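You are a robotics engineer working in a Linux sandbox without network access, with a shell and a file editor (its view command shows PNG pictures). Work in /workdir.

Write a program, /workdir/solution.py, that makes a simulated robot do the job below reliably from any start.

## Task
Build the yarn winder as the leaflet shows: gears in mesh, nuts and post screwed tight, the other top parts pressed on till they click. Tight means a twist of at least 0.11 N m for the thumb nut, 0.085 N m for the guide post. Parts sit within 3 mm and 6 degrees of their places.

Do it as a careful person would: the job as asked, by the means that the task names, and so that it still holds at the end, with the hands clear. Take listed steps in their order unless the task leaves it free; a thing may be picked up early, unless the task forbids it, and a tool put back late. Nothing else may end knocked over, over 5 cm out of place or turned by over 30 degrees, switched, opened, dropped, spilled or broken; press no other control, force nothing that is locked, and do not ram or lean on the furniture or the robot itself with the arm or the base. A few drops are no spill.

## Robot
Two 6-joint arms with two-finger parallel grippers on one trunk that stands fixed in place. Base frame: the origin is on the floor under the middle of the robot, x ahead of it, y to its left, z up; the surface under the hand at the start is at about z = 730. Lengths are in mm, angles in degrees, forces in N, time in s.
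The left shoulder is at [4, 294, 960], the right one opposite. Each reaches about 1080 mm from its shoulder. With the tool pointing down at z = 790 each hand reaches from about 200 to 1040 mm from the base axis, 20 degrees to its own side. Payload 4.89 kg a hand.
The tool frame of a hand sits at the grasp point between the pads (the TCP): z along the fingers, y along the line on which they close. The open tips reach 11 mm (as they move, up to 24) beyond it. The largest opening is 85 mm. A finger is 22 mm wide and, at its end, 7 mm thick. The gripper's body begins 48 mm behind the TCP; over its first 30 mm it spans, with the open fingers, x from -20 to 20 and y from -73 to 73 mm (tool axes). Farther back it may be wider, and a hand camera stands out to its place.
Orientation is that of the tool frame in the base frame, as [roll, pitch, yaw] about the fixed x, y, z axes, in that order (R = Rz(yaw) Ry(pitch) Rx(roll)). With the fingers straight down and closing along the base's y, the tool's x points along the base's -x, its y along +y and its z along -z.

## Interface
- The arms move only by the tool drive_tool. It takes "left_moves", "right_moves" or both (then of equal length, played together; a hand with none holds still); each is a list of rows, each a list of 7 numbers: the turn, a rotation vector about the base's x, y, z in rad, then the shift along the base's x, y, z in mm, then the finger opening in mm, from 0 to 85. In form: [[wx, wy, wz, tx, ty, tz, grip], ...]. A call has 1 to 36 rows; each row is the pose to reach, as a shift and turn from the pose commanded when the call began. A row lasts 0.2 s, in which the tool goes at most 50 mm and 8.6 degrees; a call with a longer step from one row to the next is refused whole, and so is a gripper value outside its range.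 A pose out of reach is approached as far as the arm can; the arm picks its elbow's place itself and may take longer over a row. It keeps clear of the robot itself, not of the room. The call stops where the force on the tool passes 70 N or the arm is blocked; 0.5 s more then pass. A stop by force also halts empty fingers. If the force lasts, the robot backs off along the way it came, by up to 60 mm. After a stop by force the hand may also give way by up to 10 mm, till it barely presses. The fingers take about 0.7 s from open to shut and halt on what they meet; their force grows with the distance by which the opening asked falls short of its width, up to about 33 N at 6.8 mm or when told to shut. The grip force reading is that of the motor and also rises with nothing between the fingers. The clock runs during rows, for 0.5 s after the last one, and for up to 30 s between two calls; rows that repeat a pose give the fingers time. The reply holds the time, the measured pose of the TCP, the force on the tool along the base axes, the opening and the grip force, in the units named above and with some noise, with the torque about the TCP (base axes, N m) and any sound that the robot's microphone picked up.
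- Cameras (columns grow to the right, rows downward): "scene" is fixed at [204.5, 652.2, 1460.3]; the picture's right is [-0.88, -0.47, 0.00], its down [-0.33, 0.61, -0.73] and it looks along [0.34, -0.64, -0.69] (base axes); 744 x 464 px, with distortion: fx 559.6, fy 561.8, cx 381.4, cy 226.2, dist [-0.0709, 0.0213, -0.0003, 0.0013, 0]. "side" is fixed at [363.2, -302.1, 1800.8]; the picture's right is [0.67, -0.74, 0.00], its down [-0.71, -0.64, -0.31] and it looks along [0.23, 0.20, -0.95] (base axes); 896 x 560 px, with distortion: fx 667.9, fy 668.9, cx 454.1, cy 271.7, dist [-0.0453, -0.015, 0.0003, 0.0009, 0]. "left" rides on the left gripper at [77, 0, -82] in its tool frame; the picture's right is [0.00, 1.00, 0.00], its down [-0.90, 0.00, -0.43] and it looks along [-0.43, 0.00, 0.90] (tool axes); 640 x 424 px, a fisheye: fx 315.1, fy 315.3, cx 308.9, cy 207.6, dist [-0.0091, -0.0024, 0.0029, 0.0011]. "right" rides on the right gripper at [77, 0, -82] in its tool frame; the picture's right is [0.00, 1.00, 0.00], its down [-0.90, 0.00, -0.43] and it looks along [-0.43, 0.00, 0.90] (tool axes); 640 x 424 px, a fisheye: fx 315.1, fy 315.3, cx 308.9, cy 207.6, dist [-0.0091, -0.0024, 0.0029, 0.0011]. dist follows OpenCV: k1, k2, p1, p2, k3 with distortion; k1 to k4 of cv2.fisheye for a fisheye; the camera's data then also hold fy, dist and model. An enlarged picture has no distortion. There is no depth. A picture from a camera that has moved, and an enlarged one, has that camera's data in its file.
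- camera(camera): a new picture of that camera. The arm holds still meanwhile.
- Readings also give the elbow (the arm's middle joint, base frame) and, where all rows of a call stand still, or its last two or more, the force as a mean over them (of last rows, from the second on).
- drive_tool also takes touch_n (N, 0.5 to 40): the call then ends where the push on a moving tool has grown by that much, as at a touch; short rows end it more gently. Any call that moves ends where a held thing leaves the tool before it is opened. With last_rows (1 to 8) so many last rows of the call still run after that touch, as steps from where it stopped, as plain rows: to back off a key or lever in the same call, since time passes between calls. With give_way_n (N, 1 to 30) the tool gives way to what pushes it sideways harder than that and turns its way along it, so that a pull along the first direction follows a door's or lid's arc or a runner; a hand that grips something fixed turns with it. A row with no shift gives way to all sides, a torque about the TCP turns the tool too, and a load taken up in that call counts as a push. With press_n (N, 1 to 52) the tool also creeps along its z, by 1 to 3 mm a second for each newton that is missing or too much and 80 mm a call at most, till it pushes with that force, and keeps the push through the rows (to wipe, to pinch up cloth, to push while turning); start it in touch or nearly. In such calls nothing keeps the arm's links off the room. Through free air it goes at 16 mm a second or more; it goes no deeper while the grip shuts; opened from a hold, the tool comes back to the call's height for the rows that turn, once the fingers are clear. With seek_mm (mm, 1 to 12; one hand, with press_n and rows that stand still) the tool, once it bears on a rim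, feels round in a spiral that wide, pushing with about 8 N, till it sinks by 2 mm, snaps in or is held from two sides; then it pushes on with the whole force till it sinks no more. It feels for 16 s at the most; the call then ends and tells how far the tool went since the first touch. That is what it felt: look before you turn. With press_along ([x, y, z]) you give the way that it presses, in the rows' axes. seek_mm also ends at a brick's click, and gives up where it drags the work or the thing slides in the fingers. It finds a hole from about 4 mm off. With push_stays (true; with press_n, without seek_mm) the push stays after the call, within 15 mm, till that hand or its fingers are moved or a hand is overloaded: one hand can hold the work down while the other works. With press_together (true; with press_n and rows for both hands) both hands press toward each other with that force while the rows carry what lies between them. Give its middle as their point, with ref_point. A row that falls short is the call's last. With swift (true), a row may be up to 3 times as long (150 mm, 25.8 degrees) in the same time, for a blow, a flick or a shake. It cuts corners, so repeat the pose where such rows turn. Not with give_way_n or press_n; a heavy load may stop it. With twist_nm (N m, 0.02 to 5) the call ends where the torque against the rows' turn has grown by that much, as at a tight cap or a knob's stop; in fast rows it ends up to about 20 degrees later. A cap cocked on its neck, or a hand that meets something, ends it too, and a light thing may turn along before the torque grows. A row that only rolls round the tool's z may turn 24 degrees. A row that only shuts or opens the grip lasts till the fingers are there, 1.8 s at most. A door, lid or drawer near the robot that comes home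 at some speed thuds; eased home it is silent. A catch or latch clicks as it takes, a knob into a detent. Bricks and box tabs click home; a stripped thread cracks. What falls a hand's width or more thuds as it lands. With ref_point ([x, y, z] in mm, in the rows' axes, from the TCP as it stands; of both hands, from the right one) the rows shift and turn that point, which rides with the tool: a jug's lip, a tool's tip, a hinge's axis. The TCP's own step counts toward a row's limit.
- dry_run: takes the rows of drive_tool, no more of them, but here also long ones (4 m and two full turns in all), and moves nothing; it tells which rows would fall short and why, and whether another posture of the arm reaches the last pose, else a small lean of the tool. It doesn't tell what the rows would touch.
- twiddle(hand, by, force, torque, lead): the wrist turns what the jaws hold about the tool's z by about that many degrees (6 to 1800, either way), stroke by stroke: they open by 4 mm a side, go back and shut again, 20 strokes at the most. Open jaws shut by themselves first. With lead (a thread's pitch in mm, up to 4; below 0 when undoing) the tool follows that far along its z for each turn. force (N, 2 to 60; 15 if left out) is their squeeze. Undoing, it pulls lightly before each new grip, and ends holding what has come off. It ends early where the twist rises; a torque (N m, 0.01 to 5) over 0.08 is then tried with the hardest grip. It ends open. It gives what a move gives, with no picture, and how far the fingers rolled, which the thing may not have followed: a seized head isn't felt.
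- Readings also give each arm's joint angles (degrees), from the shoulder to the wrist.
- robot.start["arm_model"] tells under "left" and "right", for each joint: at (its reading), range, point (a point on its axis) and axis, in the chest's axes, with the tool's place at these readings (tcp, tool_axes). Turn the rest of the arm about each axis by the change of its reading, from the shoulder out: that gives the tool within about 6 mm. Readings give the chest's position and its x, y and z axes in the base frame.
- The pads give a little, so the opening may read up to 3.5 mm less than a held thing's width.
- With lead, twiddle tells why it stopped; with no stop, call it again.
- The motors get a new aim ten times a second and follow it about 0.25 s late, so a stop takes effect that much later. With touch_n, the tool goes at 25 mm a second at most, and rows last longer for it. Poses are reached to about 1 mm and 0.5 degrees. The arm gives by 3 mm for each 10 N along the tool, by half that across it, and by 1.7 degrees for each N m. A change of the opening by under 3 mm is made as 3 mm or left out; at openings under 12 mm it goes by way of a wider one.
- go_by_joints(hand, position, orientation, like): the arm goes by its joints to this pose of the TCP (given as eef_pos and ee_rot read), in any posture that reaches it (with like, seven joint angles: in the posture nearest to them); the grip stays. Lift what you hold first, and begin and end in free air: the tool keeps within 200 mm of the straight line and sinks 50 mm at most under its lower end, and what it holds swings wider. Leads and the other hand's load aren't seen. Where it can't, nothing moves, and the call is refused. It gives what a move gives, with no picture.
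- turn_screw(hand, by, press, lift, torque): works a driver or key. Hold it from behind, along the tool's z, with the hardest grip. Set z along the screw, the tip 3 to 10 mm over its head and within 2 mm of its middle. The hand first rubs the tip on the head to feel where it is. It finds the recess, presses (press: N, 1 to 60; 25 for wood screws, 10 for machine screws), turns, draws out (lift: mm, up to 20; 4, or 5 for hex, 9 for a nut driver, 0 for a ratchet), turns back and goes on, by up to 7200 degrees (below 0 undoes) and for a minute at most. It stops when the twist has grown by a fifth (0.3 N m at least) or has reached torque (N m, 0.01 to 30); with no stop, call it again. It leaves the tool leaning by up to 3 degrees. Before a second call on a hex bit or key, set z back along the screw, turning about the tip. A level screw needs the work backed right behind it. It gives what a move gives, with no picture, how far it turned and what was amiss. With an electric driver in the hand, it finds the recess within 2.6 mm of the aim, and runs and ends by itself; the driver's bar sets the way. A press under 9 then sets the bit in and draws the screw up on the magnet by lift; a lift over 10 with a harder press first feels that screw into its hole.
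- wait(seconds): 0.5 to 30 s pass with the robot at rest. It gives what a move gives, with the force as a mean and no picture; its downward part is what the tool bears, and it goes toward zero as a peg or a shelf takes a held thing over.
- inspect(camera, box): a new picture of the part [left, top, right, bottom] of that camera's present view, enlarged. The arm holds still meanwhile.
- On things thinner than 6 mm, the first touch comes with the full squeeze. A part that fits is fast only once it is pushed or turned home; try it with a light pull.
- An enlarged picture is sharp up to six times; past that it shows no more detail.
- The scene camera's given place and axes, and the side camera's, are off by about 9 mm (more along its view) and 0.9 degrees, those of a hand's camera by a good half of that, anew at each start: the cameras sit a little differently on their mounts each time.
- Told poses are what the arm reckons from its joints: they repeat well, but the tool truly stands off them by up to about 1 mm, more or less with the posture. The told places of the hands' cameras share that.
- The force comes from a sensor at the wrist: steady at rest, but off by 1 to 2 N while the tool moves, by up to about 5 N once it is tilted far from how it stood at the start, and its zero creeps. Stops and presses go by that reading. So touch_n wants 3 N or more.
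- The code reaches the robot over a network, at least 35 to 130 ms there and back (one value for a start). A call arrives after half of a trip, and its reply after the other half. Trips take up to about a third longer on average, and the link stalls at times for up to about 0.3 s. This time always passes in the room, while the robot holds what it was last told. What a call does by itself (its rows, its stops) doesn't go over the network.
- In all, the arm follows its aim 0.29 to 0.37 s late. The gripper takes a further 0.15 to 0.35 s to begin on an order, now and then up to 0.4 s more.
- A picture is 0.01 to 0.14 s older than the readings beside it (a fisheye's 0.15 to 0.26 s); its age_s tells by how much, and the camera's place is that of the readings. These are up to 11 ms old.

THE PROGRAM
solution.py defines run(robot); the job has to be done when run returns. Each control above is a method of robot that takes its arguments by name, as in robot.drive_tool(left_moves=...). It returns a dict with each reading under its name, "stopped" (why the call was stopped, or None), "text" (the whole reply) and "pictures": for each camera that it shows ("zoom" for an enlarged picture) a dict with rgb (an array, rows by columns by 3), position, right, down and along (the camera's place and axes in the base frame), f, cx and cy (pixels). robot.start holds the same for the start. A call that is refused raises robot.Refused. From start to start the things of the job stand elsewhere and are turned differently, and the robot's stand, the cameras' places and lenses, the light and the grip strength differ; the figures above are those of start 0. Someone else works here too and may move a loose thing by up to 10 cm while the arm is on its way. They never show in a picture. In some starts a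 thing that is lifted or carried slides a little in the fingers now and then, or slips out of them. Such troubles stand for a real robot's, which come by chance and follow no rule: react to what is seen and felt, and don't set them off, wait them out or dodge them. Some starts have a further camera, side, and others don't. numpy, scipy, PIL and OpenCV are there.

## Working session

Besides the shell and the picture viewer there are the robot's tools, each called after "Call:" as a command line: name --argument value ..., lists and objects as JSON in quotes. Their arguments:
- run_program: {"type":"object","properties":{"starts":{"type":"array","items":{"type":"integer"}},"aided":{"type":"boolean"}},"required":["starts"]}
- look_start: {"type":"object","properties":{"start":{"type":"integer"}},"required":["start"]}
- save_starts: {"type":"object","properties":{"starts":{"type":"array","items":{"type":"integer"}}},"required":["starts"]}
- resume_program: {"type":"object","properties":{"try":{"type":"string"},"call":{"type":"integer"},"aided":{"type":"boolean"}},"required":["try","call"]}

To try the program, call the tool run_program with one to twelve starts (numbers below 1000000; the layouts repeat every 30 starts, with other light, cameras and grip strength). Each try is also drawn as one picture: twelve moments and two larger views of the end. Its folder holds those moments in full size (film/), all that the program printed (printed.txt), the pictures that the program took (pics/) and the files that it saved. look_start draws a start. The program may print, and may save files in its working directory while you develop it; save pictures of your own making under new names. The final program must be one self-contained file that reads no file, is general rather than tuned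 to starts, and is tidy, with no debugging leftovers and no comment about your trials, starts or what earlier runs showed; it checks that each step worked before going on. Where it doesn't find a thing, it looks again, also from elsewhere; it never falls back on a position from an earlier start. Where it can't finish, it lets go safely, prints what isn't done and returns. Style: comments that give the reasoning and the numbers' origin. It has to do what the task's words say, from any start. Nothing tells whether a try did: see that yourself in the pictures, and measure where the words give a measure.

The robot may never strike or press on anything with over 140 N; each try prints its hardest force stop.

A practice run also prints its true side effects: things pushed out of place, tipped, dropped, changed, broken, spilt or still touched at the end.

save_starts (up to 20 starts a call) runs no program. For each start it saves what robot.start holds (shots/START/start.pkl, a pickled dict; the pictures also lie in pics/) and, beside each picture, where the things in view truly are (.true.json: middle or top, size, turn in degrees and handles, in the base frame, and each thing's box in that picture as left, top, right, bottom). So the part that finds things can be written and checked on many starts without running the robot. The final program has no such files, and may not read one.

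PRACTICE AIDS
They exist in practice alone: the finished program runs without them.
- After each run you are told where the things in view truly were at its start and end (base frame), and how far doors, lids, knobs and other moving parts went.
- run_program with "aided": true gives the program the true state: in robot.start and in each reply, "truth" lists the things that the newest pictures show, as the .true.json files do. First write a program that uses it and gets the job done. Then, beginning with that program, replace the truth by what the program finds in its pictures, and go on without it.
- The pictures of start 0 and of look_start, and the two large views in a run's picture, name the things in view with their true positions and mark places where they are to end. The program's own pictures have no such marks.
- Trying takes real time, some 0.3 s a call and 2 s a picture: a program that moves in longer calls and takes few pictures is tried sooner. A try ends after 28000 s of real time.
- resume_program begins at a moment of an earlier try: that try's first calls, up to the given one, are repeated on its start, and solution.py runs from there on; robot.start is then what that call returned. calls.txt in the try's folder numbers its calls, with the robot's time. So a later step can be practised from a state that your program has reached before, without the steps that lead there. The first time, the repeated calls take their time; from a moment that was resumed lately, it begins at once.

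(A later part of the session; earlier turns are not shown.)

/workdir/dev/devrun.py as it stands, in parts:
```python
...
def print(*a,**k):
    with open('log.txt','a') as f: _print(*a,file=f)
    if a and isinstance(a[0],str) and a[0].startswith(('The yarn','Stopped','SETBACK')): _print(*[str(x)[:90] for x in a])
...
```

View /workdir/runs/036_start20/film.png

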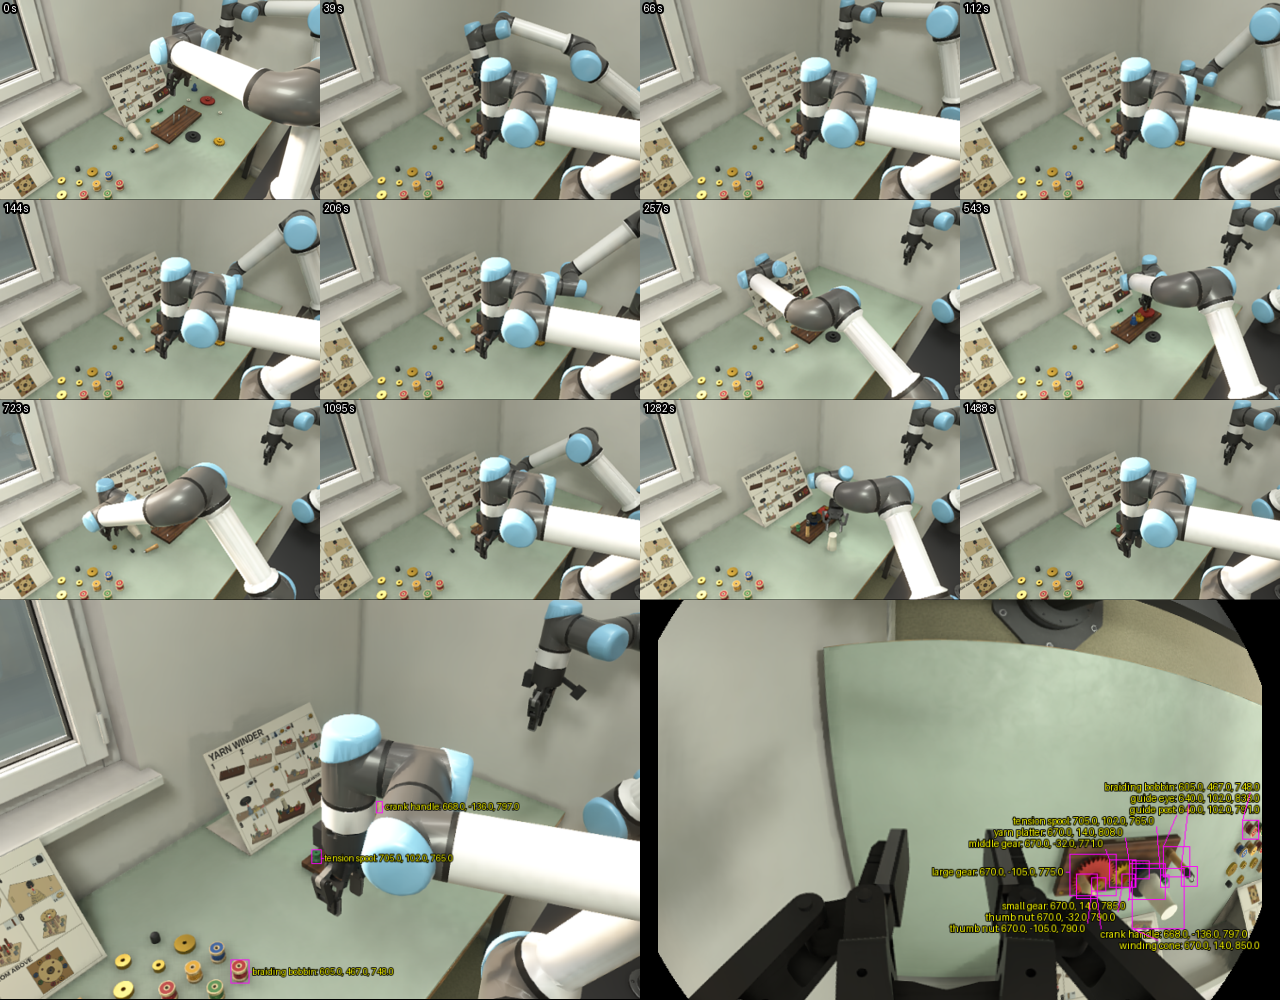

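```bash
cd /workdir; ls runs/036_start20/pics | tail -30; sed -n 280,378p dev/src/80_build.py; cat dev/src/30_vision.py
```

```text
512_zoom.json
512_zoom.png
515_zoom.json
515_zoom.png
520_zoom.json
520_zoom.png
523_zoom.json
523_zoom.png
531_zoom.json
531_zoom.png
534_zoom.json
534_zoom.png
539_zoom.json
539_zoom.png
541_zoom.json
541_zoom.png
548_zoom.json
548_zoom.png
551_zoom.json
551_zoom.png
556_zoom.json
556_zoom.png
558_zoom.json
558_zoom.png
568_zoom.json
568_zoom.png
575_zoom.json
575_zoom.png
584_zoom.json
584_zoom.png
        return None

    def plan(self, thing, step):
        """The next move that brings a part nearer to its place: its purpose, arm, grasp and goal.

        An upright part is mounted, a lying one is first stood up on the table, and one that stands
        on its head is first laid down. If it can't be taken for that, it is shifted to a better place."""
        def from_there(planning):
            def useful(pose):
                now, thing.pose = thing.pose, pose
                plan = planning()
                thing.pose = now
                return plan is not None and plan[0] < 7     # dearer plans have next to no room
            return useful

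        def mount():
            return self.plan_mount(thing, step)

        def stand():
            return self.plan_move(thing, "stand", from_there(mount))

        def lay():
            return self.plan_move(thing, "lay", from_there(stand))

        purpose, direct = ("mount", mount) if thing.upright else ("stand", stand) if thing.lying else ("lay", lay)
        plan = None if thing.perched else direct()
        if plan is None:
            purpose = "shift"
            plan = self.plan_move(thing, purpose, lambda pose: thing.perched or from_there(direct)(pose))
        if plan is None:
            if self.spread > 50:
                # What has seemed to be in the way for so long may be a mere patch of light.
                self.bench.strangers = list(self.bench.neighbours)
            self.lose(thing, "can't be taken where it lies")
        return purpose, *plan[1:]

    # -- Handling -------------------------------------------------------------------------------
    def approach(self, thing, step):
        """Bring a hand to just short of a part and measure the part from there; gives the plan."""
        if (thing.lying or not thing.kind.even) and not thing.perched:
            self.locate(self.viewpoint(thing.middle, 215), thing)
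        for _ in range(3):
            purpose, arm, planned, goal = self.plan(thing, step)
            print("plan", purpose, arm.name, tuple(planned.way), round(planned.opening), goal.p.round())  # dev
            thing.pose = expected = planned.tool @ planned.hold
            arm.jaws(planned.opening)
            self.go(arm, planned.hover)
            self.locate(arm, thing)
            if angle_between(thing.pose.axis, expected.axis) > 20:
                continue
            for _, grasp in self.planner(arm, thing).grasps(thing.kind, thing.pose, [planned.way]):
                if grasp.tool.apart(planned.tool) < 8 and grasp.tool.askew(planned.tool) < 0.3:
                    return purpose, arm, grasp, goal
        raise Setback(f"the {thing.kind.name} isn't seen the same way twice")

    def pick_up(self, arm, thing, grasp):
        """Take a part from just short of it; the last 30 mm go by touch, in case it has been moved."""
        if arm.asked != grasp.opening:
            arm.jaws(grasp.opening)
        arm.move(grasp.hover, grasp.tool + -30 * grasp.tool.axis, settle=0)
        if arm.move(grasp.tool, touch_n=6) and arm.tool.apart(grasp.tool) > 2.5:
            arm.move(grasp.hover)
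            self.lose(thing, "has something in the fingers' way")
        reached = arm.tool
        gripped = arm.shut_on(grasp.width)
        print("grip", round(arm.opening, 1), round(grasp.width, 1), arm.reply[arm.name + "_gripper_force"], (reached.p - grasp.tool.p).round(1), arm.reply[arm.name + "_wrist_force"])  # dev
        if not gripped:
            arm.jaws(grasp.opening)
            arm.move(grasp.hover)
            self.lose(thing, "isn't what the jaws shut on")
        # The pads centre the part between them; else it sits as it lay.
        hold = reached.inv() @ thing.pose
        arm.held, arm.hold = thing, hold + (grasp.hold.p[1] - hold.p[1]) * Y
        if thing.perched:
            arm.move(arm.tool + 60 * Z, touch_n=15)         # off any pin that it has dropped onto
        else:
            arm.move(arm.tool + 14 * Z)
        self.check_hold(arm)

    def check_hold(self, arm):
        """See how the part sits in the jaws now, as it may have slid or be gone; gives whether it is seen."""
        thing, kind = arm.held, arm.held.kind
        if arm.emptied:
            thing.pose, arm.held = arm.tool @ arm.hold, None
            self.lose(thing, "slipped from the fingers")
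        view = arm.look(arm.tool @ arm.hold @ kind.shape.middle, max(kind.radius, kind.height / 2) + 14)
        pose, support = fit_held(view, kind, view.tool @ arm.hold)
        HOLD(arm, view, pose, support)  # dev
        if support < 0.25:
            return False
        # Across the pads their own centring is surer than the picture.
        arm.hold = view.tool.inv() @ pose
        arm.hold = arm.hold + -(arm.hold @ kind.shape.middle)[1] * Y
        return True

    def set_down(self, arm, goal):
        """Put the held part on the table in this pose."""
        thing = arm.held
        self.go(arm, (goal + 20 * Z) @ arm.hold.inv())
# ---------------------------------------------------------------------------------------------
# Seeing: a known shape is placed so that its contour falls on the edges in a picture.
# ---------------------------------------------------------------------------------------------
def log_colour(rgb):
    """Brightness, redness and blueness as logarithms, so that light and colour cast only add."""
    r, g, b = np.moveaxis(np.log(np.asarray(rgb, np.float32) + 12), -1, 0)
    return np.stack([(r + g + b) / 3, r - g, b - g], -1)


def sample(image, uv):
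    flat = uv.reshape(len(uv), -1, 2).astype(np.float32)
    out = cv2.remap(image, flat[..., 0], flat[..., 1], cv2.INTER_LINEAR,
                    borderMode=cv2.BORDER_REPLICATE)
    return out.reshape(uv.shape[:-1] + image.shape[2:])


class View:
    """A picture of a hand's camera, with the tool's pose and opening when it was taken."""

    def __init__(self, picture, tool, mount, opening):
        self.pic, self.tool, self.opening = picture, tool, opening
        self.cam = tool @ mount
        self.fisheye = picture.get("model") == "fisheye"
        self.size = np.array(picture["rgb"].shape[1::-1])
        self.colour = log_colour(picture["rgb"])
        # Shadows change the brightness but hardly the hue, so hue counts double for edges.
        self.edges = self.colour * np.float32([1, 2, 2])

    def project(self, points):
        """Pixels of these points, by OpenCV's fisheye model or, in an enlarged picture, a pinhole's."""
        pic = self.pic
        local = (np.asarray(points, float) - self.cam.p) @ self.cam.R
        xy, depth = local[..., :2], local[..., 2:]
        if self.fisheye:
            angle = np.arctan2(np.linalg.norm(xy, axis=-1, keepdims=True), depth)
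            xy = unit(xy) * angle * np.polyval([*pic["dist"][::-1], 1], angle ** 2)
        else:
            xy = xy / np.maximum(depth, 1.0)
        return xy * [pic["f"], pic.get("fy", pic["f"])] + [pic["cx"], pic["cy"]]

    def ray(self, uv):
        """Directions in which these pixels look; the distortion is so slight that one step undoes it."""
        pic = self.pic
        xy = (np.asarray(uv, float) - [pic["cx"], pic["cy"]]) / [pic["f"], pic.get("fy", pic["f"])]
        radius = np.linalg.norm(xy, axis=-1, keepdims=True)
        angle = np.arctan(radius)
        if self.fisheye:
            angle = radius / np.polyval([*pic["dist"][::-1], 1], radius ** 2)
        return np.concatenate([unit(xy) * np.sin(angle), np.cos(angle)], -1) @ self.cam.R.T

    def on_plane(self, uv, height):
        """Where the rays of these pixels meet a level plane."""
        ray = self.ray(uv)
        return self.cam.p + ray * (height - self.cam.p[2]) / np.minimum(ray[..., 2:], -1e-3)

    def px_per_mm(self, point):
        side = unit(np.cross(point - self.cam.p, self.cam.R[:, 1]))
        return float(np.linalg.norm(self.project(point + side) - self.project(point)))

    def shows(self, points, margin=1.0):
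        """Which points are inside the picture and not behind the hand's own fingers."""
        uv = self.project(points)
        inside = ((uv > 3) & (uv < self.size - 4)).all(-1)
        inside &= unit(points - self.cam.p) @ self.cam.axis > 0.5   # the image circle ends at 60 degrees
        tip, half = fingertip(self.opening), self.opening / 2
        hand = [block(self.tool, [-20, -45, -103], [20, 45, -48])]
        for pose in (self.tool, self.tool @ Pose([0, 0, 0], turn(Z, 180))):
            hand += [block(pose, [-11, half, tip - 45], [11, half + 13, tip]),
                     block(pose, [-20, half, -100], [20, half + 38, tip - 42])]
        return inside & ~behind(points, self.cam.p, hand, margin)

    def contour(self, shape, pose, hidden=()):
        """The shape's contour clear of the `hidden` blocks: its points, their pixels and normals."""
        points, tangents = shape.contour(pose.inv() @ self.cam.p)
        world = pose @ points
        keep = self.shows(world) & ~behind(world, self.cam.p, hidden, 0.0)
        uv = self.project(world[keep])
        along = unit(self.project(world[keep] + 0.05 * tangents[keep] @ pose.R.T) - uv)
        return points[keep], uv, along[:, ::-1] * [1, -1]


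EDGE = 0.03         # a step in log colour per pixel that counts as half an edge; grain is far less


def search(view, shape, poses, reach, grain=1.0, hidden=()):
    """Slide each pose up to `reach` over its level plane; gives (score, pose), best first.

    The score is the share of the contour that has edges: about 0.6 for a thing in plain view, under
    0.15 for bare table. `grain` is the pixel size in mm to which the picture is reduced for this."""
    scale = view.px_per_mm(poses[0].p)
    shrink = min(1.0, 1 / (scale * grain))
    image = cv2.resize(view.edges, None, fx=shrink, fy=shrink, interpolation=cv2.INTER_AREA)
    image = cv2.GaussianBlur(image, (0, 0), 0.7)
    n = int(np.ceil(reach * scale * shrink))
    outlines = [view.contour(shape, pose, hidden)[1:] for pose in poses]
    pixels = [np.rint((uv + 0.5) * shrink - 0.5).astype(int) for uv, _ in outlines]
    if min(len(px) for px in pixels) < 12:
        return [(0.0, poses[0])]
    low, high = np.vstack(pixels).min(0) - n, np.vstack(pixels).max(0) + n + 1
    image = np.pad(image, ((n + 2, n + 2), (n + 2, n + 2), (0, 0)), "edge")
    gy, gx = np.gradient(image[low[1] + n + 2:high[1] + n + 2, low[0] + n + 2:high[0] + n + 2],
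                         axis=(0, 1))
    across = np.array([np.linalg.norm(gx * np.cos(a) + gy * np.sin(a), axis=-1)
                       for a in np.arange(12) * np.pi / 12])
    # An edge counts for the direction that it has, and not for the one across it.
    maps = np.maximum(across - np.roll(across, 6, 0), 0) / (across.max(0) + 2 * EDGE)
    found = []
    for pose, px, (_, normal) in zip(poses, pixels, outlines):
        kinds = np.rint(np.arctan2(normal[:, 1], normal[:, 0]) * 12 / np.pi).astype(int) % 12
        total = sum(maps[k, v - n:v + n + 1, u - n:u + n + 1] for k, (u, v) in zip(kinds, px - low))
        dv, du = np.unravel_index(total.argmax(), total.shape)
        middle = pose @ shape.middle
        seen = view.on_plane(view.project(middle) + np.array([du - n, dv - n]) / shrink, middle[2])
        found.append((float(total.max()) / len(px), pose + (seen - middle)))
    return sorted(found, key=lambda item: -item[0])


def refine(view, shape, pose, freedom, reach=1.5, hidden=()):
    """Least-squares fit of a nearly right pose; gives it and the share of contour that has edges.

    Each row of `freedom` is a motion (shift in mm, turn in rad about the shape's middle) by
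    which the pose is uncertain."""
    freedom = np.asarray(freedom, float)
    start, middle = pose, pose @ shape.middle

    def posed(amounts):
        motion = amounts @ freedom
        return start.turned(spin(motion[3:]), middle) + motion[:3]

    scale = view.px_per_mm(middle)
    image = cv2.GaussianBlur(view.edges, (0, 0), 0.8)
    amounts, support = np.zeros(len(freedom)), 0.0
    finest = max(1.0, 0.15 * scale)
    for width in np.geomspace(max(reach * scale, 1.5 * finest), finest, 6):
        pose = posed(amounts)
        points, uv, normal = view.contour(shape, pose, hidden)
        if len(points) < 12:
            return start, 0.0
        steps = np.arange(-np.ceil(2 * width) - 2, np.ceil(2 * width) + 2.1, 0.5)
        along = normal[:, None, None, ::-1] * [1, -1] * np.linspace(-2, 2, 5)[:, None]
        strip = sample(image, uv[:, None, None] + normal[:, None, None] * steps[:, None, None] + along)
        strip = strip.mean(2)
        slope = np.linalg.norm(strip[:, 2:] - strip[:, :-2], axis=-1)
        before, here, after = slope[:, :-2], slope[:, 1:-1], slope[:, 2:]
        offset = steps[2:-2] + 0.25 * (before - after) / np.minimum(before - 2 * here + after, -1e-6)
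        # Every edge near a contour point pulls on it, by its strength and nearness.
        strength = ((here > before) & (here >= after)) * here ** 2 / (here ** 2 + EDGE ** 2)
        rates = np.stack([((view.project(posed(amounts + 0.01 * e) @ points) - uv) * normal).sum(1)
                          for e in np.eye(len(freedom))], 1) * 100
        # The errors of neighbouring points go together: a contour is worth about ten measurements.
        change, prior = np.zeros(len(freedom)), len(points) / 10 * max(0.15 * scale, 0.3, width / 3) ** 2
        for _ in range(8):
            near = np.exp(-np.minimum(((offset - (rates @ change)[:, None]) / width) ** 2, 50))
            weight = strength * near
            pull = (weight * np.where(strength > 0, offset, 0)).sum(1)
            change = np.linalg.solve(rates.T @ (rates * weight.sum(1)[:, None]) + prior * np.eye(len(change)),
                                     rates.T @ pull - prior * amounts)
        amounts = amounts + change
        support = float(weight.max(1).mean())
    return posed(amounts), support


def motions(shifts=(), turns=()):
    """Rows for refine: shifts as vectors in mm, turns as vectors in degrees."""
    return [[*s, 0, 0, 0] for s in shifts] + [[0, 0, 0, *np.radians(t)] for t in turns]
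```

```bash
cd /workdir; python3 -c "
from PIL import Image
ims=[Image.open(f'runs/036_start20/pics/{n}_zoom.png').convert('RGB') for n in (541,556,558,568,575,584)]
print([i.size for i in ims])
W=Image.new('RGB',(1500,1000))
for k,i in enumerate(ims):
    i=i.copy(); i.thumbnail((500,500)); W.paste(i,((k%3)*500,(k//3)*500))
W.save('/tmp/o.png')
"; cat runs/036_start20/pics/568_zoom.json; grep -n "def fit_mounted" -A22 dev/src/60_survey.py; grep -n "def fit_held" -A22 dev/src/60_survey.py; grep -n HANDLE dev/src/*.py
```

```text
[(640, 640), (640, 640), (640, 640), (640, 640), (640, 640), (640, 640)]
{"position": [663.3, -215.4, 947.7], "right": [-0.9969, 0.0788, 0.0025], "down": [0.0721, 0.8993, 0.4314], "along": [0.0317, 0.4302, -0.9022], "f": 1217.1, "cx": 340.8, "cy": 297.0, "age_s": 0.16}210:def fit_mounted(view, kind, seated, rise, hidden):
211-    """The pose of a part on its pin, up to `rise` over its seat, and the share of contour seen."""
212-    twist = [3 * Z] if kind.period < 360 else []
213-    poses = [pose + height * Z for height in np.arange(-1, rise)
214-             for pose in rolled(seated, min(kind.period, 40), 9 if twist else 1)]
215-    # The pin sets the part's place to 0.5 mm, so the slant of the view tells its height.
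216-    pose = search(view, kind.shape, poses, 0.3, 0.3, hidden)[0][1]
217-    pose = Pose([*seated.p[:2], pose.p[2]], pose.R)
218-    return refine(view, kind.shape, pose, motions([0.2 * X, 0.2 * Y, 2 * Z], twist), 0.8, hidden)
219-
220-
221-def colour_hull(views, kind, base, hidden):
222-    """The likeliest middles of a part on or by the winder: where all views show its colour."""
223-    axes = [np.arange(low, high, 4.0) for low, high in zip([*BASE_LOW - 40, -16], [*BASE_HIGH + 40, 110])]
224-    points = base @ np.stack(np.meshgrid(*axes, indexing="ij"), -1)
225-    hits, looks = np.zeros((2, *points.shape[:3]))
226-    for view in views:
227-        _, colour, shown = top_view(view, base.p[2] - BASE_THICK, 300, 6.0)
228-        contrast = cv2.GaussianBlur(view.colour - table_colour(colour[shown]), (0, 0), 1.2)
229-        alike = (mismatch(contrast, kind) < 1.3) & off_table(contrast, 1.0)
230-        seen = view.shows(points) & ~behind(points, view.cam.p, hidden, 0)
231-        hits += seen * sample(alike.astype(np.float32), view.project(points))
232-        looks += seen
183:def fit_held(view, kind, pose):
184-    """The pose of a part between the pads, last known as `pose`, and the share of contour seen."""
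185-    x, y, z = view.tool.R.T
186-    middle = pose @ kind.shape.middle
187-    twist = [3 * pose.axis] if kind.period < 360 else []
188-
189-    def fitted(poses):
190-        found = search(view, kind.shape, poses, 2.0, 0.4)[0][1]
191-        if kind.period < 360:
192-            found = search(view, kind.shape, rolled(found, min(kind.period, 64), 15), 2.5, 0.3)[0][1]
193-        return refine(view, kind.shape, found, motions([0.5 * x, 0.5 * y, 0.5 * z], [y] + twist), 0.6)
194-
195-    # Mostly it sits as it did. Else its weight has drawn it down or swung it about the line between the pads.
196-    best, support = fitted([pose])
197-    rating = support + 0.05
198-    for drops in ((0, 2, 4), (6, 8, 10, 12)):
199-        slid, seen = fitted([pose.turned(turn(y, tilt), middle) + -drop * Z
200-                             for drop in drops for tilt in range(-20, 21, 4)])
201-        shift = slid @ kind.shape.middle - middle
202-        # A shift along the line of sight hardly shows, so a flaw of the model can feign it.
203-        doubt = 0.015 * abs(shift @ unit(middle - view.cam.p))
204-        print("   same", round(support, 2), "slid", round(seen, 2), (shift @ view.tool.R).round(1), round(doubt, 2))  # dev
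205-        if seen - doubt > rating:
dev/src/20_shapes.py:186:HANDLE = Kind("crank handle", Turned([(8.5, 0), (9, 0.5), (9, 21.5), (11.6, 34), (11.6, 48), (7, 54)],
dev/src/20_shapes.py:192:KINDS = [SPACER, NUT, SMALL, MIDDLE, LARGE, PLATTER, POST, SPOOL, EYE, HANDLE, CONE]
dev/src/80_build.py:36:         Step(HANDLE, "crank pin", 20, rest=3, click=True)]
```

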